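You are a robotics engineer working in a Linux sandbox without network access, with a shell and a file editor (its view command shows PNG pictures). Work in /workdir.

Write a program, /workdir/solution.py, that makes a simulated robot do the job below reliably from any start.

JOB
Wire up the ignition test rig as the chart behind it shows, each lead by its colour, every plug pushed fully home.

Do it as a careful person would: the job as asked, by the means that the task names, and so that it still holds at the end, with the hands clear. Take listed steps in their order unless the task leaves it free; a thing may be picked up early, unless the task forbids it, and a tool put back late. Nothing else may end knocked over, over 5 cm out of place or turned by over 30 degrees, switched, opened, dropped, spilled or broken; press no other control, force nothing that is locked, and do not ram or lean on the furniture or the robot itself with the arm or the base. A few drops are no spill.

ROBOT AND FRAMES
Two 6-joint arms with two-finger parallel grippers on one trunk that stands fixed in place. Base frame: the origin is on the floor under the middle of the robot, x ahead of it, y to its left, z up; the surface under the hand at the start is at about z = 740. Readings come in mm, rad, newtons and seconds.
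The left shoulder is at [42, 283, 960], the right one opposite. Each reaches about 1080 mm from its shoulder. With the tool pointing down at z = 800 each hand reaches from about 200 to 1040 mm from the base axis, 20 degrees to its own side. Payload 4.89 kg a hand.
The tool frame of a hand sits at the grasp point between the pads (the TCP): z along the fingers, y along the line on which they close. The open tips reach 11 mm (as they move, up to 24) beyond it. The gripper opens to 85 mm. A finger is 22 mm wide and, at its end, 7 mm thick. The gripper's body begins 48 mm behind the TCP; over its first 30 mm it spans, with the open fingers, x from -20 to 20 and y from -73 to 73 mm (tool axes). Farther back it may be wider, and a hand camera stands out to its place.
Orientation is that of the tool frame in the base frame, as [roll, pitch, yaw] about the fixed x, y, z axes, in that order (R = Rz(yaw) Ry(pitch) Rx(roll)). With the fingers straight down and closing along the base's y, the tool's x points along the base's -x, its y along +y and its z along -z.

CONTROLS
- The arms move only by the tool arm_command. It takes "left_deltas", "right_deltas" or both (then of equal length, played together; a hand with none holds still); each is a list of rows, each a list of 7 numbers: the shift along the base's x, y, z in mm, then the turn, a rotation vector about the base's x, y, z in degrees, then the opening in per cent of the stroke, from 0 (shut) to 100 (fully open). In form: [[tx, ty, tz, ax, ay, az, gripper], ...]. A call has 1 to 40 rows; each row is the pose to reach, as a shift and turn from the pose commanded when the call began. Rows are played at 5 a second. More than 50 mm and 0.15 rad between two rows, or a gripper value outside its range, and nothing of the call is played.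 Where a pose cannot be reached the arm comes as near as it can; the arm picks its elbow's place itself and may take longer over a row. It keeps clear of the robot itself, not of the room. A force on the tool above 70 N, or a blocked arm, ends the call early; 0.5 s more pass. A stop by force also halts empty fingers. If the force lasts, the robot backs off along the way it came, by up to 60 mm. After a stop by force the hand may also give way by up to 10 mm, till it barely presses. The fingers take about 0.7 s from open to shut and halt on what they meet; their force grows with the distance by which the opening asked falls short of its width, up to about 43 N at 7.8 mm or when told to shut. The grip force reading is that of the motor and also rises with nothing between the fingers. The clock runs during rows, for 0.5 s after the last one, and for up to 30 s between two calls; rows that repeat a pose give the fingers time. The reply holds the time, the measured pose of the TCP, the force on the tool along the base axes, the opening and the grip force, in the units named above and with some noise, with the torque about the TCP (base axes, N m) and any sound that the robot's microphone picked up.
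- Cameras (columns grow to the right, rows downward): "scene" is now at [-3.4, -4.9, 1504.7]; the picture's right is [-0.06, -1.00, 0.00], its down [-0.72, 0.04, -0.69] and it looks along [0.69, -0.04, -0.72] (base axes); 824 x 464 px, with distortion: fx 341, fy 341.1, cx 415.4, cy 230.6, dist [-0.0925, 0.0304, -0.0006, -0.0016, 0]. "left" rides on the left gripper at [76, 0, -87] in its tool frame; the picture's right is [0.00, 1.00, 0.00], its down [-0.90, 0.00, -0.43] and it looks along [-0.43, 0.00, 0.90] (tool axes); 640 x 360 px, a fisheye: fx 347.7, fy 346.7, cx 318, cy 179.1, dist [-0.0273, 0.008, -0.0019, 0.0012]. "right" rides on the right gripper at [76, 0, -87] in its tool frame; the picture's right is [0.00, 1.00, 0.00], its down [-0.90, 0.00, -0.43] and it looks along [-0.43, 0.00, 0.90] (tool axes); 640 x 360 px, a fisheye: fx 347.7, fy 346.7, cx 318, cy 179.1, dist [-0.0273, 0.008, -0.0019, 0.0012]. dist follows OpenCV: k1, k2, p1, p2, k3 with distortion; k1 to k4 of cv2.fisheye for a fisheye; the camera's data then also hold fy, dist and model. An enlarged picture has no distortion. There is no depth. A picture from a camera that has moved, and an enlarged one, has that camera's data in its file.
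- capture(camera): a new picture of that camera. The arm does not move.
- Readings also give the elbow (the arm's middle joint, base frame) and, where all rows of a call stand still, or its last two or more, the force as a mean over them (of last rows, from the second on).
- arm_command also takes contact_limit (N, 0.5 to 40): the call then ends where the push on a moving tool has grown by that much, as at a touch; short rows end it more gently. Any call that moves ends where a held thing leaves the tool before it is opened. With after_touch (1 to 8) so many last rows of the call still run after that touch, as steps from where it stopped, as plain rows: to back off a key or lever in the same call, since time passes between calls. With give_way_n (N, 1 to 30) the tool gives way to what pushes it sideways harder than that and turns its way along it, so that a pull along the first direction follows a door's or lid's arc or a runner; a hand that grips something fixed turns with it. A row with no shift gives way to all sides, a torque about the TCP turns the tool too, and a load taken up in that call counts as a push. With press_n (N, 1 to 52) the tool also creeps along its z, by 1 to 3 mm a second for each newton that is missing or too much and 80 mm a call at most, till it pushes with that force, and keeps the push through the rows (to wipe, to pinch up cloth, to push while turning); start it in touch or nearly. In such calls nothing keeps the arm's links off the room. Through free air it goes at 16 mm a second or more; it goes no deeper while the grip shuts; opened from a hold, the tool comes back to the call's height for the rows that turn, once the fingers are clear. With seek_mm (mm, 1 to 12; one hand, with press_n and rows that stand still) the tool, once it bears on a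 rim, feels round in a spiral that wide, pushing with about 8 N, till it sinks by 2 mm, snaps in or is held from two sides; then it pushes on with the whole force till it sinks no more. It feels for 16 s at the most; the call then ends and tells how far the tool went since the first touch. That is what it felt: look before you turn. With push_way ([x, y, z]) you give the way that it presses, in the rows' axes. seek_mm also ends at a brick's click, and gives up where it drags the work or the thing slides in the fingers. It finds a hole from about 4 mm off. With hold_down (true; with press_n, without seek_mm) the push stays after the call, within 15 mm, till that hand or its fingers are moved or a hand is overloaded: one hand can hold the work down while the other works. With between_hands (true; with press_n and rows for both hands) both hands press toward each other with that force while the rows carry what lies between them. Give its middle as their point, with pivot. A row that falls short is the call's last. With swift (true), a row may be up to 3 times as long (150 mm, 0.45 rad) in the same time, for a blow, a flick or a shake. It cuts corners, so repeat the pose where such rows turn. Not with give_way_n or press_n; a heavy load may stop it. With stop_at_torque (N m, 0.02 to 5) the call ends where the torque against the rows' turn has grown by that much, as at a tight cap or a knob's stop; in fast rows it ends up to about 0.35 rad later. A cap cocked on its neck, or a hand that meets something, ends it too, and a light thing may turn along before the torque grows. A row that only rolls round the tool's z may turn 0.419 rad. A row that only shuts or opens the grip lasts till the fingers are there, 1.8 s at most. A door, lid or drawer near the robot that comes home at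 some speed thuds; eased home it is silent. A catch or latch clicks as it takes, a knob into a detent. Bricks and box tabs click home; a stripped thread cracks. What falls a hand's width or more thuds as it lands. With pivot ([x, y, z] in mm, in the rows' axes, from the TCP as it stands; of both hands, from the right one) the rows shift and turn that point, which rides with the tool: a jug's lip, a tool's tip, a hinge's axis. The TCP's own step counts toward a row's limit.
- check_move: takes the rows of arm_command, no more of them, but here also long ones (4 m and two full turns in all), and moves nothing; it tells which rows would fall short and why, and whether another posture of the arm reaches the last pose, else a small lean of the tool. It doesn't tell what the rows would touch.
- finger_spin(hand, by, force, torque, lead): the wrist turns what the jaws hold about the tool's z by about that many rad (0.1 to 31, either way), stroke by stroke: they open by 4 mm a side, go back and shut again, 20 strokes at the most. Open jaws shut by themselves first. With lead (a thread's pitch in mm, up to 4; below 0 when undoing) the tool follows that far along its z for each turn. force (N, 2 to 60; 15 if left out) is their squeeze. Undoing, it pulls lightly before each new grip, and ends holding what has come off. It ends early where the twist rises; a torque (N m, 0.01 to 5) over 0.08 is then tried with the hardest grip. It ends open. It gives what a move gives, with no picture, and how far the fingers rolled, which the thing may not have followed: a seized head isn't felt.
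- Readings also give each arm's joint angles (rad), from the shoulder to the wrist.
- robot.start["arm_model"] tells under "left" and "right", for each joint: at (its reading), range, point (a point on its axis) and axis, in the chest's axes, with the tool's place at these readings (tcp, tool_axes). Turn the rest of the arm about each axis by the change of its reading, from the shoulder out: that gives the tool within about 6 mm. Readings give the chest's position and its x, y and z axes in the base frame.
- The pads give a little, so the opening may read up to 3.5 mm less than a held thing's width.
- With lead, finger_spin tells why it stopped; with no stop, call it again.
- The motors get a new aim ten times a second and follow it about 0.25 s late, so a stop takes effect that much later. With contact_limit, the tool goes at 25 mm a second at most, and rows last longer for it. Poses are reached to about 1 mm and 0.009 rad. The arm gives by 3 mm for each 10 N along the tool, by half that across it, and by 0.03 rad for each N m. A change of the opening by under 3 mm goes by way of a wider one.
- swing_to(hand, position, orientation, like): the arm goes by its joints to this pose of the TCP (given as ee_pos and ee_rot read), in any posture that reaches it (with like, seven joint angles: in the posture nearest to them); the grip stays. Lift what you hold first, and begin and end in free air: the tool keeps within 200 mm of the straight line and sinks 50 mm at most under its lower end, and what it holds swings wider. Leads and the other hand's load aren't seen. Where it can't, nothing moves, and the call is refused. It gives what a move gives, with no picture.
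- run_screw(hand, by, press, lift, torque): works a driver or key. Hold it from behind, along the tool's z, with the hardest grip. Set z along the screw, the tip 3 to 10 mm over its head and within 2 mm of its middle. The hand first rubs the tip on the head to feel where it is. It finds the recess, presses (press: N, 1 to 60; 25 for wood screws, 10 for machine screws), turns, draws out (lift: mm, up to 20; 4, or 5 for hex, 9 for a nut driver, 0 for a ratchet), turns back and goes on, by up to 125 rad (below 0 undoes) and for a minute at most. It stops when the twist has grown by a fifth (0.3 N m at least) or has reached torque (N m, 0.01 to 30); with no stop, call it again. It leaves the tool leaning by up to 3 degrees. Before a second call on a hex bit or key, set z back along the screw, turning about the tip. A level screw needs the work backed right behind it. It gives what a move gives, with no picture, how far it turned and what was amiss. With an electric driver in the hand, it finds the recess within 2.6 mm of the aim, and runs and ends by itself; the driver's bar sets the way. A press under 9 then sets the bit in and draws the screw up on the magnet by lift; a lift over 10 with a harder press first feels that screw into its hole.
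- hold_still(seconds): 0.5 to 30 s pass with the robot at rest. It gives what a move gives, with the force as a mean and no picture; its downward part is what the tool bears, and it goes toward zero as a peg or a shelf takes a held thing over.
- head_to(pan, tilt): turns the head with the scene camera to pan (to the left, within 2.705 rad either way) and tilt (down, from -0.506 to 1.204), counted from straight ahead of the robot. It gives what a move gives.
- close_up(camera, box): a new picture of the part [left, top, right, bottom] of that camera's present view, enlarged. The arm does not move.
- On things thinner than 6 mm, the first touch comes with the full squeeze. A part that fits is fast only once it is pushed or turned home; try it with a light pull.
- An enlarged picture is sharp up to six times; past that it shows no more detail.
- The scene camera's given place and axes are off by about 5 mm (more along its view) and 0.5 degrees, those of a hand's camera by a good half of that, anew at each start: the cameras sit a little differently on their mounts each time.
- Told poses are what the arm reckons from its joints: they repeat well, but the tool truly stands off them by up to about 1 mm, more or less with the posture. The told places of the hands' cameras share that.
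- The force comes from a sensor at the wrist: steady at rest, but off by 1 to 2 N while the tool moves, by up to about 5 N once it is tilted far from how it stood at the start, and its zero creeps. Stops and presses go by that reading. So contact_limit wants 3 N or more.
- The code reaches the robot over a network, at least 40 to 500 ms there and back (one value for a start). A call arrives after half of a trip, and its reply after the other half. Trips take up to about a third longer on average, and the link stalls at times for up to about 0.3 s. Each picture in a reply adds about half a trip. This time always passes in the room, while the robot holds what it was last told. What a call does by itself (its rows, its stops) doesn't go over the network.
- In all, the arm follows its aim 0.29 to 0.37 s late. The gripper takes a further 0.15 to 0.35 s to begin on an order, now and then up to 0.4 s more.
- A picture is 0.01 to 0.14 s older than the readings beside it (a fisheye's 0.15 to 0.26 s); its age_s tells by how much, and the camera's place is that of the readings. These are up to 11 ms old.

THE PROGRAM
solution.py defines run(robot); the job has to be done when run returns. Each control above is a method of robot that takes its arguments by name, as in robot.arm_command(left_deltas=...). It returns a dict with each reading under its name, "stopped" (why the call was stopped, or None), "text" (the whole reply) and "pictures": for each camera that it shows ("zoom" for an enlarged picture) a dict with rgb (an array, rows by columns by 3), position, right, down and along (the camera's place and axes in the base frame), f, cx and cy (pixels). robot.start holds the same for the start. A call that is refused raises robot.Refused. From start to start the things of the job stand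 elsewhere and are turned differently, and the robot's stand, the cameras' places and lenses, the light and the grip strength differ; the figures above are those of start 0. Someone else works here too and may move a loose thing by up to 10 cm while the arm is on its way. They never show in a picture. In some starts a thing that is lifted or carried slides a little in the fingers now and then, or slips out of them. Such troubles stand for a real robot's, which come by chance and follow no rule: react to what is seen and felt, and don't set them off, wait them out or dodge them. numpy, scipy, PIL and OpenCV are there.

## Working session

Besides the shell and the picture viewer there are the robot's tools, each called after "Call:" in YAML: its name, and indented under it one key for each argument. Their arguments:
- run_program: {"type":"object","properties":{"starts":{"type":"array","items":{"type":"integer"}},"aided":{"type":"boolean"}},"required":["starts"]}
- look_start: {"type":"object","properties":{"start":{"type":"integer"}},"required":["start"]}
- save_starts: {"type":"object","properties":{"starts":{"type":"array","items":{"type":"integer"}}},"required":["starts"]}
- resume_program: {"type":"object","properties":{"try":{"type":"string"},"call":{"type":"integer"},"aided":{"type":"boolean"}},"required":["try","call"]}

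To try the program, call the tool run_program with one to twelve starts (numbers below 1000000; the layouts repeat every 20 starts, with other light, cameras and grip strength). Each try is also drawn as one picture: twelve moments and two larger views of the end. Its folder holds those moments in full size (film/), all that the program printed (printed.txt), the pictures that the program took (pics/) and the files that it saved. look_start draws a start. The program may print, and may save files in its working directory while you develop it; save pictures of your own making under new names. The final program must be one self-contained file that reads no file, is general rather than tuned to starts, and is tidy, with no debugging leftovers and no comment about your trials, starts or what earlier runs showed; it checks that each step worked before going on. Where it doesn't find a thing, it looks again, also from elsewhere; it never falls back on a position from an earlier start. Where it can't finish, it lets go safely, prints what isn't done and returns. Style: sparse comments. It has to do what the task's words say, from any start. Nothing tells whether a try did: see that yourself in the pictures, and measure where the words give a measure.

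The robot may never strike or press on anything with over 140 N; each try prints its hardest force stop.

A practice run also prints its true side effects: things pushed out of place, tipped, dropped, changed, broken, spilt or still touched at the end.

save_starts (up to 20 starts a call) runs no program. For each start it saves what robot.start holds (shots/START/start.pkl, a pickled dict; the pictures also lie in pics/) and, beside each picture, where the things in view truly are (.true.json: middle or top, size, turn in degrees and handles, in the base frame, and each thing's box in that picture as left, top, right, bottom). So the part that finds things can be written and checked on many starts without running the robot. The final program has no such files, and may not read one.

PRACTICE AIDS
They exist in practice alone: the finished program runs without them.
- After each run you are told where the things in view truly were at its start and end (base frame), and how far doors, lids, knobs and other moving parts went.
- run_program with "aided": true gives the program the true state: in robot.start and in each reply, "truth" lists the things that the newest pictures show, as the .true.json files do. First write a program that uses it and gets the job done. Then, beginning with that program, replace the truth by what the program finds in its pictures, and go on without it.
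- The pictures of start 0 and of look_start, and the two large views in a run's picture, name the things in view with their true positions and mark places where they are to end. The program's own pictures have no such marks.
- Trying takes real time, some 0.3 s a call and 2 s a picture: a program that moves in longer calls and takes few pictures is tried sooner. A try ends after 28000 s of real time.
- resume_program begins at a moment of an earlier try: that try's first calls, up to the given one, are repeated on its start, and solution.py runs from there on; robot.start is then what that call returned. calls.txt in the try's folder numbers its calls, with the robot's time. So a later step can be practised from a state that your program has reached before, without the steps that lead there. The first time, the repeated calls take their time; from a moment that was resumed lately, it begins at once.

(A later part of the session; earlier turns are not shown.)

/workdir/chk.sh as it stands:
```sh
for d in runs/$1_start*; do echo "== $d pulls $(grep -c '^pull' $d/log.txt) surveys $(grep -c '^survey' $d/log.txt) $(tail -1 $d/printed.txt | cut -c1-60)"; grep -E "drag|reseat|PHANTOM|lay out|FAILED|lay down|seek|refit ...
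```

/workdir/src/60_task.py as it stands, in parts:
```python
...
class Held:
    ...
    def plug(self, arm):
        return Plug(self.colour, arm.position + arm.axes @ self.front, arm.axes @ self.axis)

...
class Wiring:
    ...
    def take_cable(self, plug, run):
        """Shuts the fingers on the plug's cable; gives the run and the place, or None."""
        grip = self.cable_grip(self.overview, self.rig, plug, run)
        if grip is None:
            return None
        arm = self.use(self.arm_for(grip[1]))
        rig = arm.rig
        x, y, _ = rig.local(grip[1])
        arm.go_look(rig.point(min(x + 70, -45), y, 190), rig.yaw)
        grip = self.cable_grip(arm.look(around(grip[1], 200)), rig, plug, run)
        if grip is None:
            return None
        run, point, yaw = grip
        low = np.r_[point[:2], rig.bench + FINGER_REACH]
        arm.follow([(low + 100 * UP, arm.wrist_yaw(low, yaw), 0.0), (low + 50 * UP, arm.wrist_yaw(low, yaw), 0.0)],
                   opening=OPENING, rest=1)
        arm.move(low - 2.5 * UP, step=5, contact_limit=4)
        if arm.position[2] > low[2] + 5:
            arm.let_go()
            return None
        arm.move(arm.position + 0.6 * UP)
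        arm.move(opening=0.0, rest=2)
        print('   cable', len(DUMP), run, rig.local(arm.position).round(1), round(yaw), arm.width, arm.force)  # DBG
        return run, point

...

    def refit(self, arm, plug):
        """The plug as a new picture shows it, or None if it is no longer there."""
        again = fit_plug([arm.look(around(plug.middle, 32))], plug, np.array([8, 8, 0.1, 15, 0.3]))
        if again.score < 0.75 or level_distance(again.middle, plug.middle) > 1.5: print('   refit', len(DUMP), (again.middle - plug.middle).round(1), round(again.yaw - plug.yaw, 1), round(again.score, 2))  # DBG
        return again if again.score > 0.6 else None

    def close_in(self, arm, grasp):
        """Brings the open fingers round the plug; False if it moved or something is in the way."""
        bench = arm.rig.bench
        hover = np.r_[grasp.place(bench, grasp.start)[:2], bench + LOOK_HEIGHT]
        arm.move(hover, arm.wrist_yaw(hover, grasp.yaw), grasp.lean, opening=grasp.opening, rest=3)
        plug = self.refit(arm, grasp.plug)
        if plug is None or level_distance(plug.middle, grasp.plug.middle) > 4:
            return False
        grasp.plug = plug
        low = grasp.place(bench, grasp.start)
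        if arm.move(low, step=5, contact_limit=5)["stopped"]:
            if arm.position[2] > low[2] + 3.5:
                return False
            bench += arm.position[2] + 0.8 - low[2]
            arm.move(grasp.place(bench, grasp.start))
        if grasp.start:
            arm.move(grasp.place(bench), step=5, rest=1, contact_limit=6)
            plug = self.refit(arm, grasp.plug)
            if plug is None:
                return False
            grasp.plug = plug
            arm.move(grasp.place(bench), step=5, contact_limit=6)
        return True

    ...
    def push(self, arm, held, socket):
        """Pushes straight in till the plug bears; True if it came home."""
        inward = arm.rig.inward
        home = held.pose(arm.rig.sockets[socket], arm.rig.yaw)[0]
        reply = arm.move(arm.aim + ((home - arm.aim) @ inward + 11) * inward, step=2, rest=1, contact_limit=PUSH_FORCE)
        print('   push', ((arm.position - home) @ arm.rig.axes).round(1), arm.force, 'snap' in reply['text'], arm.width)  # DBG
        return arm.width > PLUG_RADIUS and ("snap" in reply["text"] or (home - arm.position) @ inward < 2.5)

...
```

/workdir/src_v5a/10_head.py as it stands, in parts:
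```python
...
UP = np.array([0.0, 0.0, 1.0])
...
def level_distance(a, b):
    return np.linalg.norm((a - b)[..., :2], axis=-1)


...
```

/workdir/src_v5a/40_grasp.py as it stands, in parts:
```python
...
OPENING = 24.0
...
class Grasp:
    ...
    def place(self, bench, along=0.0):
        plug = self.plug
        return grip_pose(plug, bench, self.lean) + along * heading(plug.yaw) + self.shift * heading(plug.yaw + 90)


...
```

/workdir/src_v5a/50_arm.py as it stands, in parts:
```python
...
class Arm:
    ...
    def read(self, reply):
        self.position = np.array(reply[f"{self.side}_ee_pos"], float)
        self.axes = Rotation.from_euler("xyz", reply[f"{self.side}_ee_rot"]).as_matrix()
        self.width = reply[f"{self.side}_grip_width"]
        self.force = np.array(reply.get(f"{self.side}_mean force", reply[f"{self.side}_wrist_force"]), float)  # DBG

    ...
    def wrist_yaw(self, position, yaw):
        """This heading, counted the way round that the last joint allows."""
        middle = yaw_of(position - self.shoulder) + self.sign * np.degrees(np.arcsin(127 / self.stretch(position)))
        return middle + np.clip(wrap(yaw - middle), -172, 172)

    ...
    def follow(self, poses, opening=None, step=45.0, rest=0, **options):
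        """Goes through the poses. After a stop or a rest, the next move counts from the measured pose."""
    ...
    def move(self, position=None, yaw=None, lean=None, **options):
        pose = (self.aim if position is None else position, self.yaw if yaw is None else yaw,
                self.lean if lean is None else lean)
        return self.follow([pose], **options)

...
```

Call:
run_program:
  starts: [71,72,74,75,76,77,78,79,87]

```text
start 71: the program ran to its end; ended at 969 s after 525 calls; force stops 0; side effects: none; picture: runs/012_start71/film.png
truly, at the start (base frame, mm): red lead middle [630.0, 133.0, 743.0]; red plug middle [748.0, 118.0, 746.0], turned -111.0 degrees; red plug middle [728.0, 66.0, 746.0], turned -111.0 degrees; blue lead middle [622.0, 200.0, 744.0]; blue plug middle [732.0, 249.0, 746.0], turned -80.0 degrees; blue plug middle [740.0, 192.0, 746.0], turned -80.0 degrees; green lead middle [622.0, -12.0, 743.0]; green plug middle [735.0, 24.0, 746.0], turned -86.0 degrees; green plug middle [739.0, -32.0, 746.0], turned -86.0 degrees; yellow lead middle [565.0, -265.0, 743.0]; yellow plug middle [677.0, -269.0, 746.0], turned -107.0 degrees; yellow plug middle [674.0, -331.0, 746.0], turned -114.0 degrees; white lead middle [639.0, -174.0, 743.0]; white plug middle [747.0, -127.0, 746.0], turned -79.0 degrees; white plug middle [758.0, -182.0, 746.0], turned -83.0 degrees; black grommet middle [625.0, 343.0, 760.0], turned 90.0 degrees
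truly, at the end (base frame, mm): red lead middle [691.0, 88.0, 763.0]; red plug middle [799.0, 175.0, 785.0], turned -90.0 degrees; red plug middle [799.0, -5.0, 785.0], turned -90.0 degrees; blue lead middle [685.0, 84.0, 764.0]; blue plug middle [799.0, 135.0, 785.0], turned -90.0 degrees; blue plug middle [799.0, 35.0, 785.0], turned -90.0 degrees; green lead middle [692.0, 12.0, 761.0]; green plug middle [799.0, 95.0, 785.0], turned -90.0 degrees; green plug middle [799.0, -85.0, 785.0], turned -91.0 degrees; yellow lead middle [697.0, -160.0, 768.0]; yellow plug middle [799.0, -45.0, 785.0], turned -90.0 degrees; yellow plug middle [799.0, -275.0, 785.0], turned -90.0 degrees; white lead middle [686.0, -163.0, 762.0]; white plug middle [799.0, -125.0, 785.0], turned -91.0 degrees; white plug middle [799.0, -195.0, 785.0], turned -90.0 degrees; white terminal block middle [625.0, 430.0, 760.0], turned 0.0 degrees
All ten plugs are home.

start 72: the program ran to its end; ended at 851 s after 455 calls; force stops 0; side effects: none; picture: runs/012_start72/film.png
truly, at the start (base frame, mm): red lead middle [550.0, 226.0, 743.0]; red plug middle [666.0, 252.0, 746.0], turned -91.0 degrees; red plug middle [666.0, 196.0, 747.0], turned -92.0 degrees; blue lead middle [556.0, 338.0, 743.0]; blue plug middle [675.0, 350.0, 746.0], turned -98.0 degrees; blue plug middle [667.0, 295.0, 746.0], turned -98.0 degrees; green lead middle [586.0, 166.0, 744.0]; green plug middle [698.0, 125.0, 746.0], turned -124.0 degrees; green plug middle [667.0, 78.0, 746.0], turned -124.0 degrees; yellow lead middle [533.0, -177.0, 743.0]; yellow plug middle [626.0, -103.0, 746.0], turned -65.0 degrees; yellow plug middle [650.0, -154.0, 746.0], turned -65.0 degrees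; white lead middle [535.0, 44.0, 743.0]; white plug middle [653.0, 27.0, 746.0], turned -112.0 degrees; white plug middle [632.0, -25.0, 746.0], turned -112.0 degrees; black grommet middle [575.0, 493.0, 760.0], turned 90.0 degrees
truly, at the end (base frame, mm): red lead middle [642.0, 235.0, 761.0]; red plug middle [749.0, 325.0, 785.0], turned -90.0 degrees; red plug middle [749.0, 145.0, 785.0], turned -90.0 degrees; blue lead middle [636.0, 232.0, 763.0]; blue plug middle [749.0, 285.0, 785.0], turned -90.0 degrees; blue plug middle [749.0, 185.0, 785.0], turned -90.0 degrees; green lead middle [642.0, 156.0, 761.0]; green plug middle [749.0, 245.0, 785.0], turned -90.0 degrees; green plug middle [749.0, 65.0, 785.0], turned -90.0 degrees; yellow lead middle [647.0, -11.0, 768.0]; yellow plug middle [749.0, 105.0, 785.0], turned -90.0 degrees; yellow plug middle [749.0, -125.0, 785.0], turned -90.0 degrees; white lead middle [636.0, -14.0, 762.0]; white plug middle [749.0, 25.0, 785.0], turned -90.0 degrees; white plug middle [749.0, -45.0, 785.0], turned -90.0 degrees; black grommet middle [575.0, 493.0, 760.0], turned 90.0 degrees
All ten plugs are home.

start 74: the program ran to its end; ended at 847 s after 450 calls; force stops 0; side effects: none; picture: runs/012_start74/film.png
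truly, at the start (base frame, mm): red lead middle [572.0, 144.0, 743.0]; red plug middle [691.0, 146.0, 746.0], turned -103.0 degrees; red plug middle [679.0, 92.0, 746.0], turned -103.0 degrees; blue lead middle [531.0, 272.0, 743.0]; blue plug middle [650.0, 275.0, 746.0], turned -102.0 degrees; blue plug middle [639.0, 220.0, 746.0], turned -102.0 degrees; green lead middle [550.0, 37.0, 743.0]; green plug middle [669.0, 35.0, 746.0], turned -104.0 degrees; green plug middle [655.0, -19.0, 746.0], turned -104.0 degrees; yellow lead middle [572.0, -288.0, 743.0]; yellow plug middle [647.0, -195.0, 746.0], turned -53.0 degrees; yellow plug middle [681.0, -240.0, 746.0], turned -52.0 degrees; white lead middle [577.0, -180.0, 743.0]; white plug middle [652.0, -87.0, 746.0], turned -53.0 degrees; white plug middle [686.0, -132.0, 746.0], turned -53.0 degrees; black grommet middle [575.0, 393.0, 760.0], turned 90.0 degrees
truly, at the end (base frame, mm): red lead middle [641.0, 133.0, 762.0]; red plug middle [749.0, 225.0, 785.0], turned -90.0 degrees; red plug middle [749.0, 45.0, 785.0], turned -90.0 degrees; blue lead middle [636.0, 130.0, 763.0]; blue plug middle [749.0, 185.0, 785.0], turned -90.0 degrees; blue plug middle [749.0, 85.0, 785.0], turned -90.0 degrees; green lead middle [641.0, 59.0, 761.0]; green plug middle [749.0, 145.0, 785.0], turned -90.0 degrees; green plug middle [749.0, -35.0, 785.0], turned -90.0 degrees; yellow lead middle [647.0, -110.0, 768.0]; yellow plug middle [749.0, 5.0, 785.0], turned -90.0 degrees; yellow plug middle [749.0, -225.0, 785.0], turned -90.0 degrees; white lead middle [636.0, -108.0, 762.0]; white plug middle [749.0, -75.0, 785.0], turned -90.0 degrees; white plug middle [749.0, -145.0, 785.0], turned -90.0 degrees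; black grommet middle [575.0, 393.0, 760.0], turned 90.0 degrees
All ten plugs are home.

start 75: the program ran to its end; ended at 937 s after 479 calls; force stops 0; side effects: none; picture: runs/012_start75/film.png
truly, at the start (base frame, mm): red lead middle [593.0, 183.0, 743.0]; red plug middle [711.0, 169.0, 746.0], turned -110.0 degrees; red plug middle [691.0, 116.0, 746.0], turned -110.0 degrees; blue lead middle [557.0, 350.0, 743.0]; blue plug middle [677.0, 352.0, 746.0], turned -103.0 degrees; blue plug middle [664.0, 297.0, 746.0], turned -103.0 degrees; green lead middle [551.0, 24.0, 743.0]; green plug middle [665.0, 60.0, 746.0], turned -87.0 degrees; green plug middle [668.0, 4.0, 746.0], turned -87.0 degrees; yellow lead middle [586.0, -137.0, 743.0]; yellow plug middle [705.0, -142.0, 746.0], turned -106.0 degrees; yellow plug middle [689.0, -196.0, 746.0], turned -106.0 degrees; white lead middle [530.0, -13.0, 745.0]; white plug middle [643.0, -46.0, 746.0], turned -119.0 degrees; white plug middle [620.0, -91.0, 746.0], turned -116.0 degrees; round magnet middle [650.0, -338.0, 754.0], turned 90.0 degrees
truly, at the end (base frame, mm): red lead middle [642.0, 187.0, 761.0]; red plug middle [749.0, 275.0, 785.0], turned -90.0 degrees; red plug middle [749.0, 95.0, 785.0], turned -90.0 degrees; blue lead middle [636.0, 180.0, 763.0]; blue plug middle [749.0, 235.0, 785.0], turned -90.0 degrees; blue plug middle [749.0, 135.0, 785.0], turned -90.0 degrees; green lead middle [642.0, 110.0, 762.0]; green plug middle [749.0, 195.0, 785.0], turned -90.0 degrees; green plug middle [749.0, 15.0, 785.0], turned -90.0 degrees; yellow lead middle [647.0, -60.0, 768.0]; yellow plug middle [749.0, 55.0, 785.0], turned -90.0 degrees; yellow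 plug middle [749.0, -175.0, 785.0], turned -90.0 degrees; white lead middle [637.0, -59.0, 763.0]; white plug middle [749.0, -25.0, 785.0], turned -90.0 degrees; white plug middle [749.0, -95.0, 785.0], turned -90.0 degrees; black grommet middle [575.0, 443.0, 760.0], turned 90.0 degrees
All ten plugs are home.

start 76: the program ran to its end; ended at 936 s after 453 calls; force stops 0; side effects: none; picture: runs/012_start76/film.png
truly, at the start (base frame, mm): red lead middle [543.0, 72.0, 743.0]; red plug middle [651.0, 123.0, 746.0], turned -79.0 degrees; red plug middle [662.0, 68.0, 746.0], turned -79.0 degrees; blue lead middle [590.0, 252.0, 743.0]; blue plug middle [705.0, 223.0, 746.0], turned -118.0 degrees; blue plug middle [679.0, 174.0, 746.0], turned -118.0 degrees; green lead middle [592.0, -93.0, 744.0]; green plug middle [674.0, -6.0, 746.0], turned -57.0 degrees; green plug middle [705.0, -53.0, 746.0], turned -57.0 degrees; yellow lead middle [549.0, -302.0, 743.0]; yellow plug middle [654.0, -245.0, 746.0], turned -75.0 degrees; yellow plug middle [668.0, -299.0, 746.0], turned -75.0 degrees; white lead middle [546.0, -151.0, 743.0]; white plug middle [662.0, -125.0, 746.0], turned -91.0 degrees; white plug middle [662.0, -180.0, 746.0], turned -91.0 degrees; round magnet middle [650.0, -438.0, 754.0], turned 90.0 degrees
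truly, at the end (base frame, mm): red lead middle [640.0, 84.0, 766.0]; red plug middle [749.0, 175.0, 785.0], turned -90.0 degrees; red plug middle [749.0, -5.0, 785.0], turned -90.0 degrees; blue lead middle [636.0, 82.0, 761.0]; blue plug middle [749.0, 135.0, 785.0], turned -91.0 degrees; blue plug middle [749.0, 35.0, 785.0], turned -90.0 degrees; green lead middle [641.0, 2.0, 762.0]; green plug middle [749.0, 95.0, 785.0], turned -90.0 degrees; green plug middle [749.0, -85.0, 785.0], turned -90.0 degrees; yellow lead middle [649.0, -159.0, 762.0]; yellow plug middle [749.0, -45.0, 785.0], turned -90.0 degrees; yellow plug middle [749.0, -275.0, 785.0], turned -90.0 degrees; white lead middle [636.0, -160.0, 763.0]; white plug middle [749.0, -125.0, 785.0], turned -90.0 degrees; white plug middle [749.0, -195.0, 785.0], turned -90.0 degrees; white terminal block middle [575.0, 430.0, 760.0], turned 0.0 degrees
All ten plugs are home.

start 77: the program ran to its end; ended at 1043 s after 393 calls; force stops 0; side effects: none; picture: runs/012_start77/film.png
truly, at the start (base frame, mm): red lead middle [572.0, 183.0, 744.0]; red plug middle [687.0, 142.0, 746.0], turned -120.0 degrees; red plug middle [653.0, 100.0, 746.0], turned -120.0 degrees; blue lead middle [570.0, 220.0, 744.0]; blue plug middle [657.0, 293.0, 746.0], turned -74.0 degrees; blue plug middle [692.0, 243.0, 746.0], turned -61.0 degrees; green lead middle [564.0, 23.0, 743.0]; green plug middle [682.0, 34.0, 746.0], turned -98.0 degrees; green plug middle [674.0, -21.0, 746.0], turned -98.0 degrees; yellow lead middle [520.0, -269.0, 743.0]; yellow plug middle [615.0, -197.0, 746.0], turned -66.0 degrees; yellow plug middle [637.0, -249.0, 746.0], turned -66.0 degrees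; white lead middle [581.0, -139.0, 743.0]; white plug middle [688.0, -87.0, 746.0], turned -78.0 degrees; white plug middle [700.0, -141.0, 746.0], turned -78.0 degrees; black grommet middle [575.0, 393.0, 760.0], turned 90.0 degrees
truly, at the end (base frame, mm): red lead middle [666.0, 127.0, 765.0]; red plug middle [749.0, 225.0, 785.0], turned -90.0 degrees; red plug middle [749.0, 45.0, 785.0], turned -90.0 degrees; blue lead middle [639.0, 122.0, 760.0]; blue plug middle [749.0, 185.0, 785.0], turned -90.0 degrees; blue plug middle [749.0, 85.0, 785.0], turned -90.0 degrees; green lead middle [669.0, 58.0, 758.0]; green plug middle [749.0, 145.0, 785.0], turned -90.0 degrees; green plug middle [749.0, -35.0, 785.0], turned -90.0 degrees; yellow lead middle [650.0, -113.0, 763.0]; yellow plug middle [749.0, 5.0, 785.0], turned -90.0 degrees; yellow plug middle [749.0, -225.0, 785.0], turned -90.0 degrees; white lead middle [640.0, -103.0, 757.0]; white plug middle [749.0, -75.0, 785.0], turned -90.0 degrees; white plug middle [749.0, -145.0, 785.0], turned -90.0 degrees; black grommet middle [575.0, 393.0, 760.0], turned 90.0 degrees
All ten plugs are home.

start 78: the program ran to its end; ended at 761 s after 429 calls; force stops 0; side effects: none; picture: runs/012_start78/film.png
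truly, at the start (base frame, mm): red lead middle [538.0, 174.0, 743.0]; red plug middle [637.0, 241.0, 746.0], turned -69.0 degrees; red plug middle [656.0, 189.0, 746.0], turned -69.0 degrees; blue lead middle [600.0, 290.0, 743.0]; blue plug middle [715.0, 304.0, 746.0], turned -90.0 degrees; blue plug middle [715.0, 248.0, 746.0], turned -90.0 degrees; green lead middle [590.0, 176.0, 747.0]; green plug middle [700.0, 130.0, 746.0], turned -126.0 degrees; green plug middle [668.0, 85.0, 746.0], turned -126.0 degrees; yellow lead middle [546.0, -133.0, 744.0]; yellow plug middle [665.0, -125.0, 746.0], turned -99.0 degrees; yellow plug middle [656.0, -179.0, 746.0], turned -100.0 degrees; white lead middle [529.0, -57.0, 744.0]; white plug middle [620.0, 19.0, 746.0], turned -64.0 degrees; white plug middle [645.0, -32.0, 746.0], turned -64.0 degrees; round magnet middle [650.0, -288.0, 754.0], turned 90.0 degrees
truly, at the end (base frame, mm): red lead middle [640.0, 234.0, 765.0]; red plug middle [749.0, 325.0, 785.0], turned -90.0 degrees; red plug middle [749.0, 145.0, 785.0], turned -90.0 degrees; blue lead middle [637.0, 248.0, 762.0]; blue plug middle [749.0, 285.0, 785.0], turned -90.0 degrees; blue plug middle [749.0, 185.0, 785.0], turned -89.0 degrees; green lead middle [641.0, 155.0, 764.0]; green plug middle [749.0, 245.0, 785.0], turned -90.0 degrees; green plug middle [749.0, 65.0, 785.0], turned -90.0 degrees; yellow lead middle [647.0, -11.0, 767.0]; yellow plug middle [749.0, 105.0, 785.0], turned -90.0 degrees; yellow plug middle [749.0, -125.0, 785.0], turned -90.0 degrees; white lead middle [637.0, -10.0, 761.0]; white plug middle [749.0, 25.0, 785.0], turned -90.0 degrees; white plug middle [749.0, -45.0, 785.0], turned -90.0 degrees; black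 grommet middle [575.0, 493.0, 760.0], turned 90.0 degrees
All ten plugs are home.

start 79: the program ran to its end; ended at 976 s after 539 calls; force stops 1, the hardest at 70 N; side effects: none; picture: runs/012_start79/film.png
truly, at the start (base frame, mm): red lead middle [523.0, 168.0, 744.0]; red plug middle [638.0, 125.0, 747.0], turned -124.0 degrees; red plug middle [594.0, 70.0, 746.0], turned -132.0 degrees; blue lead middle [526.0, 184.0, 744.0]; blue plug middle [629.0, 236.0, 746.0], turned -81.0 degrees; blue plug middle [650.0, 177.0, 746.0], turned -77.0 degrees; green lead middle [538.0, -40.0, 745.0]; green plug middle [650.0, 3.0, 746.0], turned -85.0 degrees; green plug middle [654.0, -52.0, 746.0], turned -83.0 degrees; yellow lead middle [541.0, -305.0, 743.0]; yellow plug middle [643.0, -248.0, 746.0], turned -70.0 degrees; yellow plug middle [662.0, -300.0, 746.0], turned -70.0 degrees; white lead middle [544.0, -90.0, 743.0]; white plug middle [658.0, -123.0, 746.0], turned -119.0 degrees; white plug middle [630.0, -171.0, 746.0], turned -120.0 degrees; black grommet middle [525.0, 393.0, 760.0], turned 90.0 degrees
truly, at the end (base frame, mm): red lead middle [590.0, 137.0, 766.0]; red plug middle [699.0, 225.0, 785.0], turned -90.0 degrees; red plug middle [699.0, 45.0, 785.0], turned -90.0 degrees; blue lead middle [586.0, 131.0, 763.0]; blue plug middle [699.0, 185.0, 785.0], turned -90.0 degrees; blue plug middle [699.0, 85.0, 785.0], turned -90.0 degrees; green lead middle [591.0, 52.0, 762.0]; green plug middle [699.0, 145.0, 785.0], turned -89.0 degrees; green plug middle [699.0, -35.0, 785.0], turned -90.0 degrees; yellow lead middle [597.0, -111.0, 767.0]; yellow plug middle [699.0, 5.0, 785.0], turned -90.0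 degrees; yellow plug middle [699.0, -225.0, 785.0], turned -90.0 degrees; white lead middle [585.0, -116.0, 762.0]; white plug middle [699.0, -75.0, 785.0], turned -90.0 degrees; white plug middle [699.0, -145.0, 785.0], turned -90.0 degrees; black grommet middle [525.0, 393.0, 760.0], turned 90.0 degrees
All ten plugs are home.

start 87: the program ran to its end; ended at 1188 s after 696 calls; force stops 0; side effects: none; picture: runs/012_start87/film.png
truly, at the start (base frame, mm): red lead middle [550.0, 105.0, 744.0]; red plug middle [643.0, 167.0, 746.0], turned -71.0 degrees; red plug middle [678.0, 115.0, 747.0], turned -73.0 degrees; blue lead middle [595.0, 279.0, 743.0]; blue plug middle [711.0, 306.0, 746.0], turned -91.0 degrees; blue plug middle [710.0, 250.0, 746.0], turned -91.0 degrees; green lead middle [551.0, 82.0, 744.0]; green plug middle [671.0, 51.0, 746.0], turned -118.0 degrees; green plug middle [635.0, 6.0, 746.0], turned -115.0 degrees; yellow lead middle [576.0, -195.0, 743.0]; yellow plug middle [695.0, -182.0, 746.0], turned -97.0 degrees; yellow plug middle [688.0, -237.0, 746.0], turned -97.0 degrees; white lead middle [551.0, -39.0, 743.0]; white plug middle [670.0, -52.0, 746.0], turned -110.0 degrees; white plug middle [650.0, -105.0, 746.0], turned -110.0 degrees; coil bracket middle [585.0, -370.0, 755.0], turned -86.0 degrees
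truly, at the end (base frame, mm): red lead middle [641.0, 187.0, 765.0]; red plug middle [749.0, 275.0, 785.0], turned -90.0 degrees; red plug middle [749.0, 95.0, 785.0], turned -90.0 degrees; blue lead middle [636.0, 182.0, 761.0]; blue plug middle [749.0, 235.0, 785.0], turned -90.0 degrees; blue plug middle [749.0, 135.0, 785.0], turned -90.0 degrees; green lead middle [642.0, 106.0, 761.0]; green plug middle [749.0, 195.0, 785.0], turned -90.0 degrees; green plug middle [749.0, 15.0, 785.0], turned -90.0 degrees; yellow lead middle [651.0, -61.0, 778.0]; yellow plug middle [749.0, -175.0, 785.0], turned -90.0 degrees; yellow plug middle [749.0, 55.0, 785.0], turned 91.0 degrees; white lead middle [636.0, -51.0, 764.0]; white plug middle [749.0, -25.0, 785.0], turned -90.0 degrees; white plug middle [749.0, -95.0, 785.0], turned -90.0 degrees; black grommet middle [575.0, 443.0, 760.0], turned 90.0 degrees
All ten plugs are home.
```

```bash
cd /workdir && bash chk.sh 012 | grep -v "^INJ drop\|FAILED" | head -120
```

```text
== runs/012_start71 pulls 5 surveys 23 All ten plugs are home.
INJ 4
   seek 
INJ short
INJ -8
   seek 
   lay down at [-92.  16.   0.]
   stop: row 13 (right : F [-96.2  15.   26.2] [ 0.1 -0.1  1.1]
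   stop: row 19 (left   F  [-355.3  219.2   39.5] [-1.2  0.5  0.4]
   PHANTOM
seat A True -0.2; seat B True -0.4; seat C True -0.2; seat 1 True -0.3; seat 2 True -0.4; seat 3 Tru
== runs/012_start72 pulls 5 surveys 22 All ten plugs are home.
INJ 4
   seek 
INJ short
   off aim [-2.5 -0.1 -0.5] [-0.4  1.3  0.3]
INJ -8
   seek 
   stop: row 24 (left   F  [-425.2  146.4   27.6] [-1.5  1.3  2.1]
   stop: row 15 (left   F  [-208.4   86.6   28.9] [-0.5  0.7  2.4]
   refit 69 [-13.3   1.6   0.1] 3.9 1.0
drag blue
seat A True -0.3; seat B True -0.3; seat C True -0.2; seat 1 True -0.3; seat 2 True -0.3; seat 3 Tru
== runs/012_start74 pulls 5 surveys 22 All ten plugs are home.
INJ 4
   seek 
INJ short
   off aim [-2.8 -0.6 -0.3] [-0.1  0.1 -0.4]
INJ -8
   seek 
drag blue
seat A True -0.4; seat B True -0.3; seat C True 0.1; seat 1 True -0.2; seat 2 True -0.4; seat 3 True
== runs/012_start75 pulls 4 surveys 23 All ten plugs are home.
INJ 4
   seek 
INJ short
   off aim [ 2.5 -1.3  0.2] [-7.3   6.11  1.63]
   off aim [-2.6  1.7 -0. ] [0.1 0.  0.7]
   off aim [-2.1  1.7 -0.2] [ 0.  -0.2 -0.1]
INJ -8
   seek 
   lay down at [-96. 244.   0.]
   stop: row 13 (left   F  [-99.2 242.9  26.8] [0.1 0.4 1.3]
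drag white
drag blue
seat A True -0.3; seat B True -0.2; seat C True -0.1; seat 1 True -0.2; seat 2 True -0.3; seat 3 Tru
== runs/012_start76 pulls 4 surveys 22 All ten plugs are home.
INJ 4
   seek 
INJ short
   off aim [ 2.8 -0.5 -0.1] [-7.74  0.64  0.8 ]
   off aim [-3.   0.1  0.1] [ 0.5 -1.  -0.8]
   off aim [-2.8  0.  -0. ] [-0.1  0.5 -0.8]
INJ -8
   seek 
   off aim [-2.1  1.3  1.9] [0.  0.4 0.1]
   off aim [-2.1  1.   1.6] [-0.7  0.  -0.4]
drag yellow
drag white
seat A True -0.1; seat B True 4.5; reseat B 4.4559286711047035 False
== runs/012_start77 pulls 2 surveys 17 All ten plugs are home.
INJ replug
reseat 5 0.0 True
   refit 11 [2. 0. 0.] -0.3 0.88
   lay out at [-374. -146.   -0.] 10
reseat 4 0.0 True
   lay out at [-379.   -7.    0.] -5
reseat K 0.0 True
   lay out at [-367. -132.    0.] -15
reseat 2 0.0 True
   lay out at [-374.  -26.   -0.] 10
reseat 1 0.0 True
   lay out at [-374.  146.    0.] -10
== runs/012_start78 pulls 2 surveys 20 All ten plugs are home.
INJ 4
   seek 
INJ short
   off aim [ 2.5 -0.5 -0.5] [-7.71  0.19  0.82]
   off aim [-3.2 -0.1  0.3] [-0.6 -0.5 -1. ]
   off aim [-3.   0.3  0.4] [ 0.2  0.2 -0.9]
INJ -8
   seek 
   off aim [-0.5  2.4 -0.8] [-0.3 -0.3  0. ]
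drag yellow
drag yellow
seat A True -0.1; seat B True -0.3; seat C True -0.1; seat 1 True 4.3; reseat 1 4.2763328162397 Fals
== runs/012_start79 pulls 6 surveys 26 All ten plugs are home.
INJ 4
   seek 
INJ short
   off aim [-2.6  0.2  0.4] [-0.1 -0.2 -0.1]
   off aim [-3.1 -0.   0.8] [-0.2 -0.5 -0.3]
INJ -8
   seek 
   lay down at [ -96. -128.   -1.]
   stop: row 13 (right : F [ -99.8 -128.1   25.9] [-0.1  0.5  1.8]
   stop: row 5 (right   F  [-207.4 -115.2   40. ] [ 3.1 -0.1  0.8]
   refit 75 [ -6.8 -12.    2.2] -1.2 0.81
   stop: row 5 (right   F  [-45.   -0.6  63.3] [-6.94  0.49  1.45]
   seek 
   off aim [ 5.3 -0.4 -0.8] [-18.2  -0.1   3.8]
   off aim [-7.7  0.7  0.8] [0.1 0.2 0.7]
   off aim [-7.   0.7  0.4] [0.3 0.1 0.4]
drag yellow
seat A True -0.3; seat B True -0.3; seat C True -0.1; seat 1 True -0.3; seat 2 True -0.4; seat 3 Tru
seat 4 True 4.6; reseat 4 4.580964555794893 False
== runs/012_start87 pulls 6 surveys 33 All ten plugs are home.
INJ 4
   seek 
INJ short
INJ -8
   seek 
   seek 
   stop: row 7 (left h F w [-182.3   96.2   28.6] [ 3.   0.8 -0.3]
   stop: row 2 (left h F w [-183.6   96.4   27.9] [4.5 0.5 0.3]
   PHANTOM
drag yellow
   PHANTOM
   PHANTOM
   PHANTOM
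```

```bash
cd /workdir && grep -n -i "70 N\|above 70\|force" runs/012_start79/calls.txt | head; cut -c1-170 runs/012_start79/log.txt | grep -v "^survey" | head -120
```

```text
chart 0.71 0.71 ['red', 'blue', 'green', 'blue', 'red', 'yellow', 'green', 'white', 'white', 'yellow']
calib 6 40 [-1.44, 0.15, -5.73, -0.03, -0.09, -0.06, 708.9, 4.88, 785.19, -0.01, -0.1] 0.21
calib 6 39 [-0.64, 1.11, 1.93, 0.46, -0.16, 0.18, 710.5, 5.13, 786.2, 0.0, 0.07] 0.17
pull red
   stop: stopped in row 11 (left   the force on the tool changed by as much as  [-244.4  206.7   24.1] [ 0.3 -0.9  1.1]
   cable 2 192.0 [-244.4  206.6   24.5] 45 3.2 [-0.13 -0.82  0.57]
   drawn to [-430.    78.4   25.8] 37 3.2
job green C left 0.0 pic 3
   fit green [-62.9  -2.5   6.5] 5.5 -0.1 1.0
INJ 4
   push [-15.2   0.3  -0.5] [-2.8 -0.4  0.5] False 12.8
   seek time_s: 104.4 left_ee_pos: [690.7, 145.2, 806.4] left_ee_rot: [-3.138, 0.066, 3.131] left_wrist_force: [-3.4, -1.0, 0.5] left_mean force: [-7.22, -0.27, -0.12] le
   push [ 1.3  0.2 -2.5] [-1.4 -0.8 -1.5] False 12.8
job green 4 left 0.0 pic 10
   fit green [-57.  -52.3   6.4] -38.1 -0.1 1.0
INJ short
   off aim [-2.6  0.2  0.4] [-0.1 -0.2 -0.1]
   off aim [-3.1 -0.   0.8] [-0.2 -0.5 -0.3]
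job white 5 right 0.0 pic 17
   fit white [ -53.8 -126.6    6. ] -29.3 -0.8 0.97
INJ -8
   push [-16.4   0.3   0.1] [-3.5 -0.2  0.4] False 12.8
   seek time_s: 189.4 left_ee_pos: [479.6, 439.9, 1050.8] left_ee_rot: [-3.14, 0.0, 3.142] left_wrist_force: [-0.8, -0.3, -0.6] left_mean force: [-0.32, -0.38, 0.02] left
   push [-14.4  -1.    5. ] [-1.   0.9  1.6] False 12.8
   lay down at [ -96. -128.   -1.]
   stop: stopped in row 13 (right : the force on the tool changed by as much as [ -99.8 -128.1   25.9] [-0.1  0.5  1.8]
   FAILED
job white 5 right 0.0 pic 24
   fit white [ -94.9 -128.6    6.5] -10.1 -1.2 0.98
   push [0.2 0.1 0.1] [-0.9 -0.3 -0.3] True 12.8
job white S right 0.0 pic 31
   fit white [ -83.2 -177.4    6.1] -13.6 0.2 0.97
INJ drop
   FAILED
job white S right 0.0 pic 37
   fit white [ -45.3 -183.8    6.7] -22.7 -0.7 0.95
   hold 42 0.87 0.0
   push [0.5 0.1 0.1] [-2.4 -0.3  0.6] True 12.8
job yellow 3 right 1.34 pic 44
   fit yellow [ -69.2 -253.4    5.9] 19.6 -0.1 1.0
INJ drop
   FAILED
pull yellow
   stop: stopped in row 11 (right : the force on the tool changed by as much as [-192.7 -113.7   23.8] [-0.4 -0.2  0.7]
   cable 51 176.0 [-192.6 -113.7   24.7] -84 3.2 [-0.18 -0.04  0.41]
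   stop: stopped in row 5 (right   the force on the tool changed by as much as  [-207.4 -115.2   40. ] [ 3.1 -0.1  0.8]
   drawn to [-207.4 -115.2   40. ] 12 3.2
pull yellow
   stop: stopped in row 11 (right : the force on the tool changed by as much as [-189.9 -168.1   23.7] [-0.4 -0.2  1.1]
   cable 53 232.0 [-189.8 -168.1   24. ] -44 3.2 [-0.19 -0.27  0.59]
   drawn to [-374.  -164.2   26.4] -14 3.2
pull yellow
   stop: stopped in row 11 (right : the force on the tool passed its limit at 7 [-373.  -121.    23.4] [-0.5 -0.3  1.5]
   cable 55 192.0 [-373.4 -120.7   23.7] 52 3.2 [-0.25 -0.03  0.79]
   drawn to [-415.1 -160.    26.4] 4 3.2
job yellow K right 0.84 pic 56
   fit yellow [-251.6 -216.5    5.7] -4.6 -0.2 1.0
   push [ 0.1 -0.   0.3] [-2.  0.  3.] True 12.8
job yellow 3 right 0.0 pic 63
   fit yellow [-222.6  -71.2    5.5] 88.2 -2.4 0.97
   grasp {'cost': 0.5, 'start': 8.0, 'shift': 0.0, 'turn': 0.0, 'opening': 24.0, 'lean': 6.0, 'leave': 8.0, 'yaw': 88.2}
INJ dropmid
   FAILED
job yellow 3 right 1.03 pic 70
   fit yellow [-124.7  -23.2   12.9] 68.2 -9.1 1.0
   grasp {'cost': 0.7, 'start': 24.0, 'shift': 0.0, 'turn': 0.0, 'opening': 24.0, 'lean': 6.0, 'leave': 24.0, 'yaw': 68.2}
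   refit 75 [ -6.8 -12.    2.2] -1.2 0.81
   stop: stopped in row 5 (right   the force on the tool changed by as much as  [-45.   -0.6  63.3] [-6.94  0.49  1.45]
   push [-22.2  -0.   -1. ] [-1.2  0.3  0.5] False 12.0
   seek time_s: 529.5 left_ee_pos: [479.8, 439.8, 1050.8] left_ee_rot: [-3.14, 0.0, 3.142] left_wrist_force: [-0.3, -0.1, 0.2] left_mean force: [-0.39, -0.14, 0.01] left_
   off aim [ 5.3 -0.4 -0.8] [-18.2  -0.1   3.8]
   push [5.7 5.7 0.9] [-18.2  -0.1   3.8] False 12.0
   off aim [-7.7  0.7  0.8] [0.1 0.2 0.7]
   off aim [-7.   0.7  0.4] [0.3 0.1 0.4]
seat 3 False 8.2; 
job yellow 3 right 1.3 pic 82
   fit yellow [-16.8  12.7  17. ] 56.2 -31.1 0.97
drag yellow
   stop: stopped in row 11 (right : the force on the tool changed by as much as [-148.7 -101.3   23.7] [-0.2  0.1  1. ]
   cable 86 128.0 [-148.6 -101.4   24.9] 68 2.0 [-0.29 -0.28  0.44]
   stop: stopped in row 11 (right : the force on the tool changed by as much as [-193.1 -171.5   31.7] [2.6 0.3 0.9]
   drawn to [-193.1 -171.5   31.7] 0 2.0
job yellow 3 right 0.43 pic 87
   fit yellow [-100.8  -12.2    9.7] 53.2 -16.8 1.0
   grasp {'cost': 0.5, 'start': 8.0, 'shift': 0.0, 'turn': 0.0, 'opening': 24.0, 'lean': 6.0, 'leave': 8.0, 'yaw': 53.2}
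INJ drop
   FAILED
job yellow 3 right 0.0 pic 94
   fit yellow [-56.7   6.   13. ] 49.0 -22.8 1.0
   push [-2.4 -0.3  0. ] [0.6 0.4 0.1] False 12.4
job red 2 left 0.56 pic 101
   fit red [-253.6   71.5    6.5] 9.3 -0.9 1.0
INJ dropmid
   FAILED
pull red
   stop: stopped in row 11 (left   the force on the tool changed by as much as  [-344.    -4.7   23.7] [-0.3 -0.7  1.1]
   cable 108 192.0 [-344.    -4.7   23.9] -39 3.2 [-0.53 -0.15  0.9 ]
   stop: stopped in row 11 (left   the force on the tool changed by as much as  [-390.9   54.7   39.7] [3.4 0.3 1.2]
   drawn to [-390.9   54.7   39.7] -34 3.2
job blue B left 0.61 pic 109
   fit blue [-321.4  193.     7.2] 41.2 -0.3 1.0
   push [ 0.5 -0.1  0.2] [-1.3 -0.2  0.1] True 12.8
pull red
   stop: stopped in row 11 (left   the force on the tool changed by as much as  [-308.9  204.2   24.2] [-0.2 -0.2  0.8]
   cable 117 192.0 [-308.9  204.1   24.5] 47 3.2 [-0.31  0.17  0.56]
   drawn to [-425.5   96.3   26.5] 47 3.2
job blue 1 left 0.0 pic 118
   fit blue [-171.9  109.7    6.8] -59.1 -0.1 1.0
   grasp {'cost': 0.7, 'start': -12.0, 'shift': 0.0, 'turn': 0.0, 'opening': 24.0, 'lean': 6.0, 'leave': -40.0, 'yaw': -59.1}
INJ drop
   FAILED
job blue 1 left 0.0 pic 125
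   fit blue [-40.6  80.5   6.1] -10.2 -0.3 1.0
   push [-0.2  0.1  0.2] [-1.7 -0.1 -0.5] True 12.8
job red A left 0.98 pic 132
   fit red [-252.7  132.3    6.8] -3.2 -0.5 1.0
   push [-0.1 -0.4  0.4] [-1.9 -0.1 -0.6] True 12.8
job red 2 left 0.0 pic 139
   fit red [-230.2   55.8    6.4] -91.1 1.7 0.98
   push [ 0.6 -0.4 -0.3] [-1.3  0.1 -0.2] True 12.8
```

```bash
cd /workdir && head -3 runs/012_start79/calls.txt | cut -c1-200; grep -n "passed its limit" -r runs/*/log.txt runs/*/printed.txt | cut -c1-200; echo; grep -h refit runs/00[78]_*/log.txt runs/010_*/log.txt | cut -c1-80; echo; sed -n '/PHANTOM/,$p' runs/012_start87/log.txt | grep -v "^survey\|stop: stopped in row 11\|   fit" | cut -c1-110 | head -90
```

```text
1 1.9 s arm_command
2 3.9 s arm_command
3 5.1 s head_to
runs/012_start79/log.txt:64:   stop: stopped in row 11 (right : the force on the tool passed its limit at 7 [-373.  -121.    23.4] [-0.5 -0.3  1.5]

   refit 65 [11.6  7.5 -0.3] -2.9 0.29
   refit 43 [ 5.6  2.5 -0. ] 25.3 0.76
   refit 74 [ 0.1 -3.5  0.2] 23.8 1.0
   refit 43 [ 5.7  0.9 -0. ] -15.8 0.97
   refit 70 [ 0.2 -1.5 -0. ] -0.3 1.0
   refit 42 [-0.4  0.2 -0. ] -0.3 0.74
   refit 71 [-1.6 -1.5  0.1] 1.1 1.0
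   refit 64 [-1.9 -2.4 -0.2] 2.1 0.92
   refit 78 [-2.3 -3.2  0.3] 0.1 0.93
   refit 92 [-0.3 -0.2  0. ] -0.1 0.75
   refit 43 [ 2.4 -7.   0.2] 9.7 1.0

   PHANTOM
job yellow K right 1.3 pic 108
   grasp {'cost': 0.9, 'start': 36.0, 'shift': -2.0, 'turn': 0.0, 'opening': 22.0, 'lean': 6.0, 'leave': 36.0,
INJ dropmid
   FAILED
drag yellow
   cable 116 96.0 [-152.2 -217.7   24.4] -15 3.1 [-0.48  0.87  0.52]
   drawn to [-212.6 -217.    26.4] 0 3.1
job yellow K right 0.0 pic 118
   PHANTOM
job yellow 3 left 1.09 pic 126
   PHANTOM
job yellow K right 1.12 pic 134
   PHANTOM
pull yellow
   stop: stopped in row 10 (right : the force on the tool changed by as much as [ -85.  -200.3   35.4] [-1.2  
job yellow K right 0.0 pic 146
   PHANTOM
job yellow K right 1.12 pic 154
   PHANTOM
job yellow K right 0.0 pic 162
   PHANTOM
pull yellow
job yellow K right 0.0 pic 173
   PHANTOM
job yellow 3 left 1.05 pic 181
   PHANTOM
job yellow K right 1.08 pic 189
   PHANTOM
pull yellow
   cable 199 32.0 [ -94.2 -228.5   28.8] 5 12.5 [ 0.2   1.69 -0.15]
   stop: stopped in row 26 (right : the force on the tool changed by as much as [-299.3 -165.6   28.8] [-0.5  
   drawn to [-299.3 -165.6   28.8] -50 12.5
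job yellow K right 1.48 pic 200
   grasp {'cost': 0.1, 'start': 0.0, 'shift': -2.0, 'turn': 0.0, 'opening': 22.0, 'lean': 6.0, 'leave': 0.0, '
   push [-0.1 -0.9  0.6] [-3.   0.8  2.2] True 12.7
job yellow 3 left 0.0 pic 207
INJ drop
   FAILED
job yellow 3 left 0.04 pic 213
   grasp {'cost': 0.1, 'start': 0.0, 'shift': 2.0, 'turn': 0.0, 'opening': 22.0, 'lean': 6.0, 'leave': 0.0, 'y
   push [ 0.7 -0.3 -0.7] [-2.2  0.4 -1.1] True 12.7
seat A True -0.3; seat B True 4.6; reseat B 4.645101519116392 False
   push [ 0.5 -0.1  0.4] [-1.9  0.3  1.2] True 12.0
seat C True -0.0; seat 1 True 0.1; seat 2 True -0.4; seat 3 True -0.0; seat 4 True -0.2; seat 5 True -0.7; sea
seat A True -0.2; seat B True -0.2; seat C True 0.1; seat 1 True 0.1; seat 2 True -0.5; seat 3 True -0.2; seat
```

```bash
cd /workdir && python3 - <<'EOF'
p='src/60_task.py'; s=open(p).read()
def rep(a,b):
    global s
    assert s.count(a)==1,(s.count(a),a)
    s=s.replace(a,b)
rep("""        arm.move(low - 2.5 * UP, step=5, contact_limit=4)
        if arm.position[2] > low[2] + 5:
""","""        if not arm.move(low + 3 * UP, step=5, rest=1, contact_limit=4)["stopped"]:
            arm.move(low - 2.5 * UP, step=0.7, rest=1, contact_limit=4)
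        if arm.position[2] > low[2] + 5:
""")
rep("""        arm.follow([(low + 100 * UP, arm.wrist_yaw(low, yaw), 0.0), (low + 50 * UP, arm.wrist_yaw(low, yaw), 0.0)],
                   opening=OPENING, rest=1)
""","""        arm.follow([(low + height * UP, arm.wrist_yaw(low, yaw), 0.0) for height in (100, 50)], opening=OPENING, rest=1)
""")
rep("""            if plug is None:
                return False
            grasp.plug = plug
            arm.move(grasp.place(bench), step=5, contact_limit=6)
""","""            if plug is None:
                return False
            grasp.plug = plug
            arm.move(grasp.place(bench), step=5, contact_limit=6)
""")
rep('''    def refit(self, arm, plug):
        """The plug as a new picture shows it, or None if it is no longer there."""
''','''    def refit(self, arm, plug, within):
        """The plug as a new picture shows it, or None if it is no longer there."""
''')
rep("""        return again if again.score > 0.6 else None
""","""        return again if again.score > 0.6 and level_distance(again.middle, plug.middle) < within else None
""")
rep("""        plug = self.refit(arm, grasp.plug)
        if plug is None or level_distance(plug.middle, grasp.plug.middle) > 4:
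""","""        plug = self.refit(arm, grasp.plug, 4)
        if plug is None:
""")
rep("""            plug = self.refit(arm, grasp.plug)
""","""            plug = self.refit(arm, grasp.plug, 10)
""")
rep("""("snap" in reply["text"] or (home - arm.position) @ inward < 2.5)""","""("snap" in reply["text"] or -2.5 < (arm.position - home) @ inward < 4)""")
import re
s=re.sub(r"INJECT = \[4.*\]  # DBG","INJECT = []  # DBG",s)
open(p,'w').write(s)
EOF
cat > build.sh <<'EOF'
cat src/*.py > debug_solution.py
grep -v '# DBG' debug_solution.py | python3 -c "
import sys,re
s=sys.stdin.read()
s=re.sub(r'\n{4,}','\n\n\n',s).rstrip()+'\n'
open('final.py','w').write(s)"
python3 -c "import final, debug_solution"
EOF
bash build.sh; wc -l final.py; awk 'length>120{print FILENAME": "FNR": "length}' final.py; python3 - <<'EOF'
import ast,re,collections
s=open('/workdir/final.py').read()
t=ast.parse(s)
names=collections.Counter(re.findall(r'[A-Za-z_]\w*',s))
print('single-use names:',[n for n,c in names.items() if c==1 and re.search(r'(def |class |self\.|^)'+n+r'\b',s,re.M)])
# unused locals / args
for f in ast.walk(t):
    if isinstance(f,ast.FunctionDef):
        st={n.id for n in ast.walk(f) if isinstance(n,ast.Name) and isinstance(n.ctx,ast.Store)}|{a.arg for a in f.args.args}
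        ld={n.id for n in ast.walk(f) if isinstance(n,ast.Name) and isinstance(n.ctx,ast.Load)}
        u=st-ld-{'_'}
        if u: print(f.name,u)
# attributes stored and never read
st={n.attr for n in ast.walk(t) if isinstance(n,ast.Attribute) and isinstance(n.ctx,ast.Store)}
ld={n.attr for n in ast.walk(t) if isinstance(n,ast.Attribute) and isinstance(n.ctx,ast.Load)}
print('attrs',st-ld)
EOF
```

```text
1231 final.py
final.py: 427: 124
final.py: 497: 123
final.py: 532: 122
final.py: 675: 125
final.py: 981: 131
final.py: 1055: 124
single-use names: ['Lengths']
refit {'self'}
holds_cleanly {'self', 'own'}
push {'self'}
release {'self'}
attrs {'roll', 'turn'}
```

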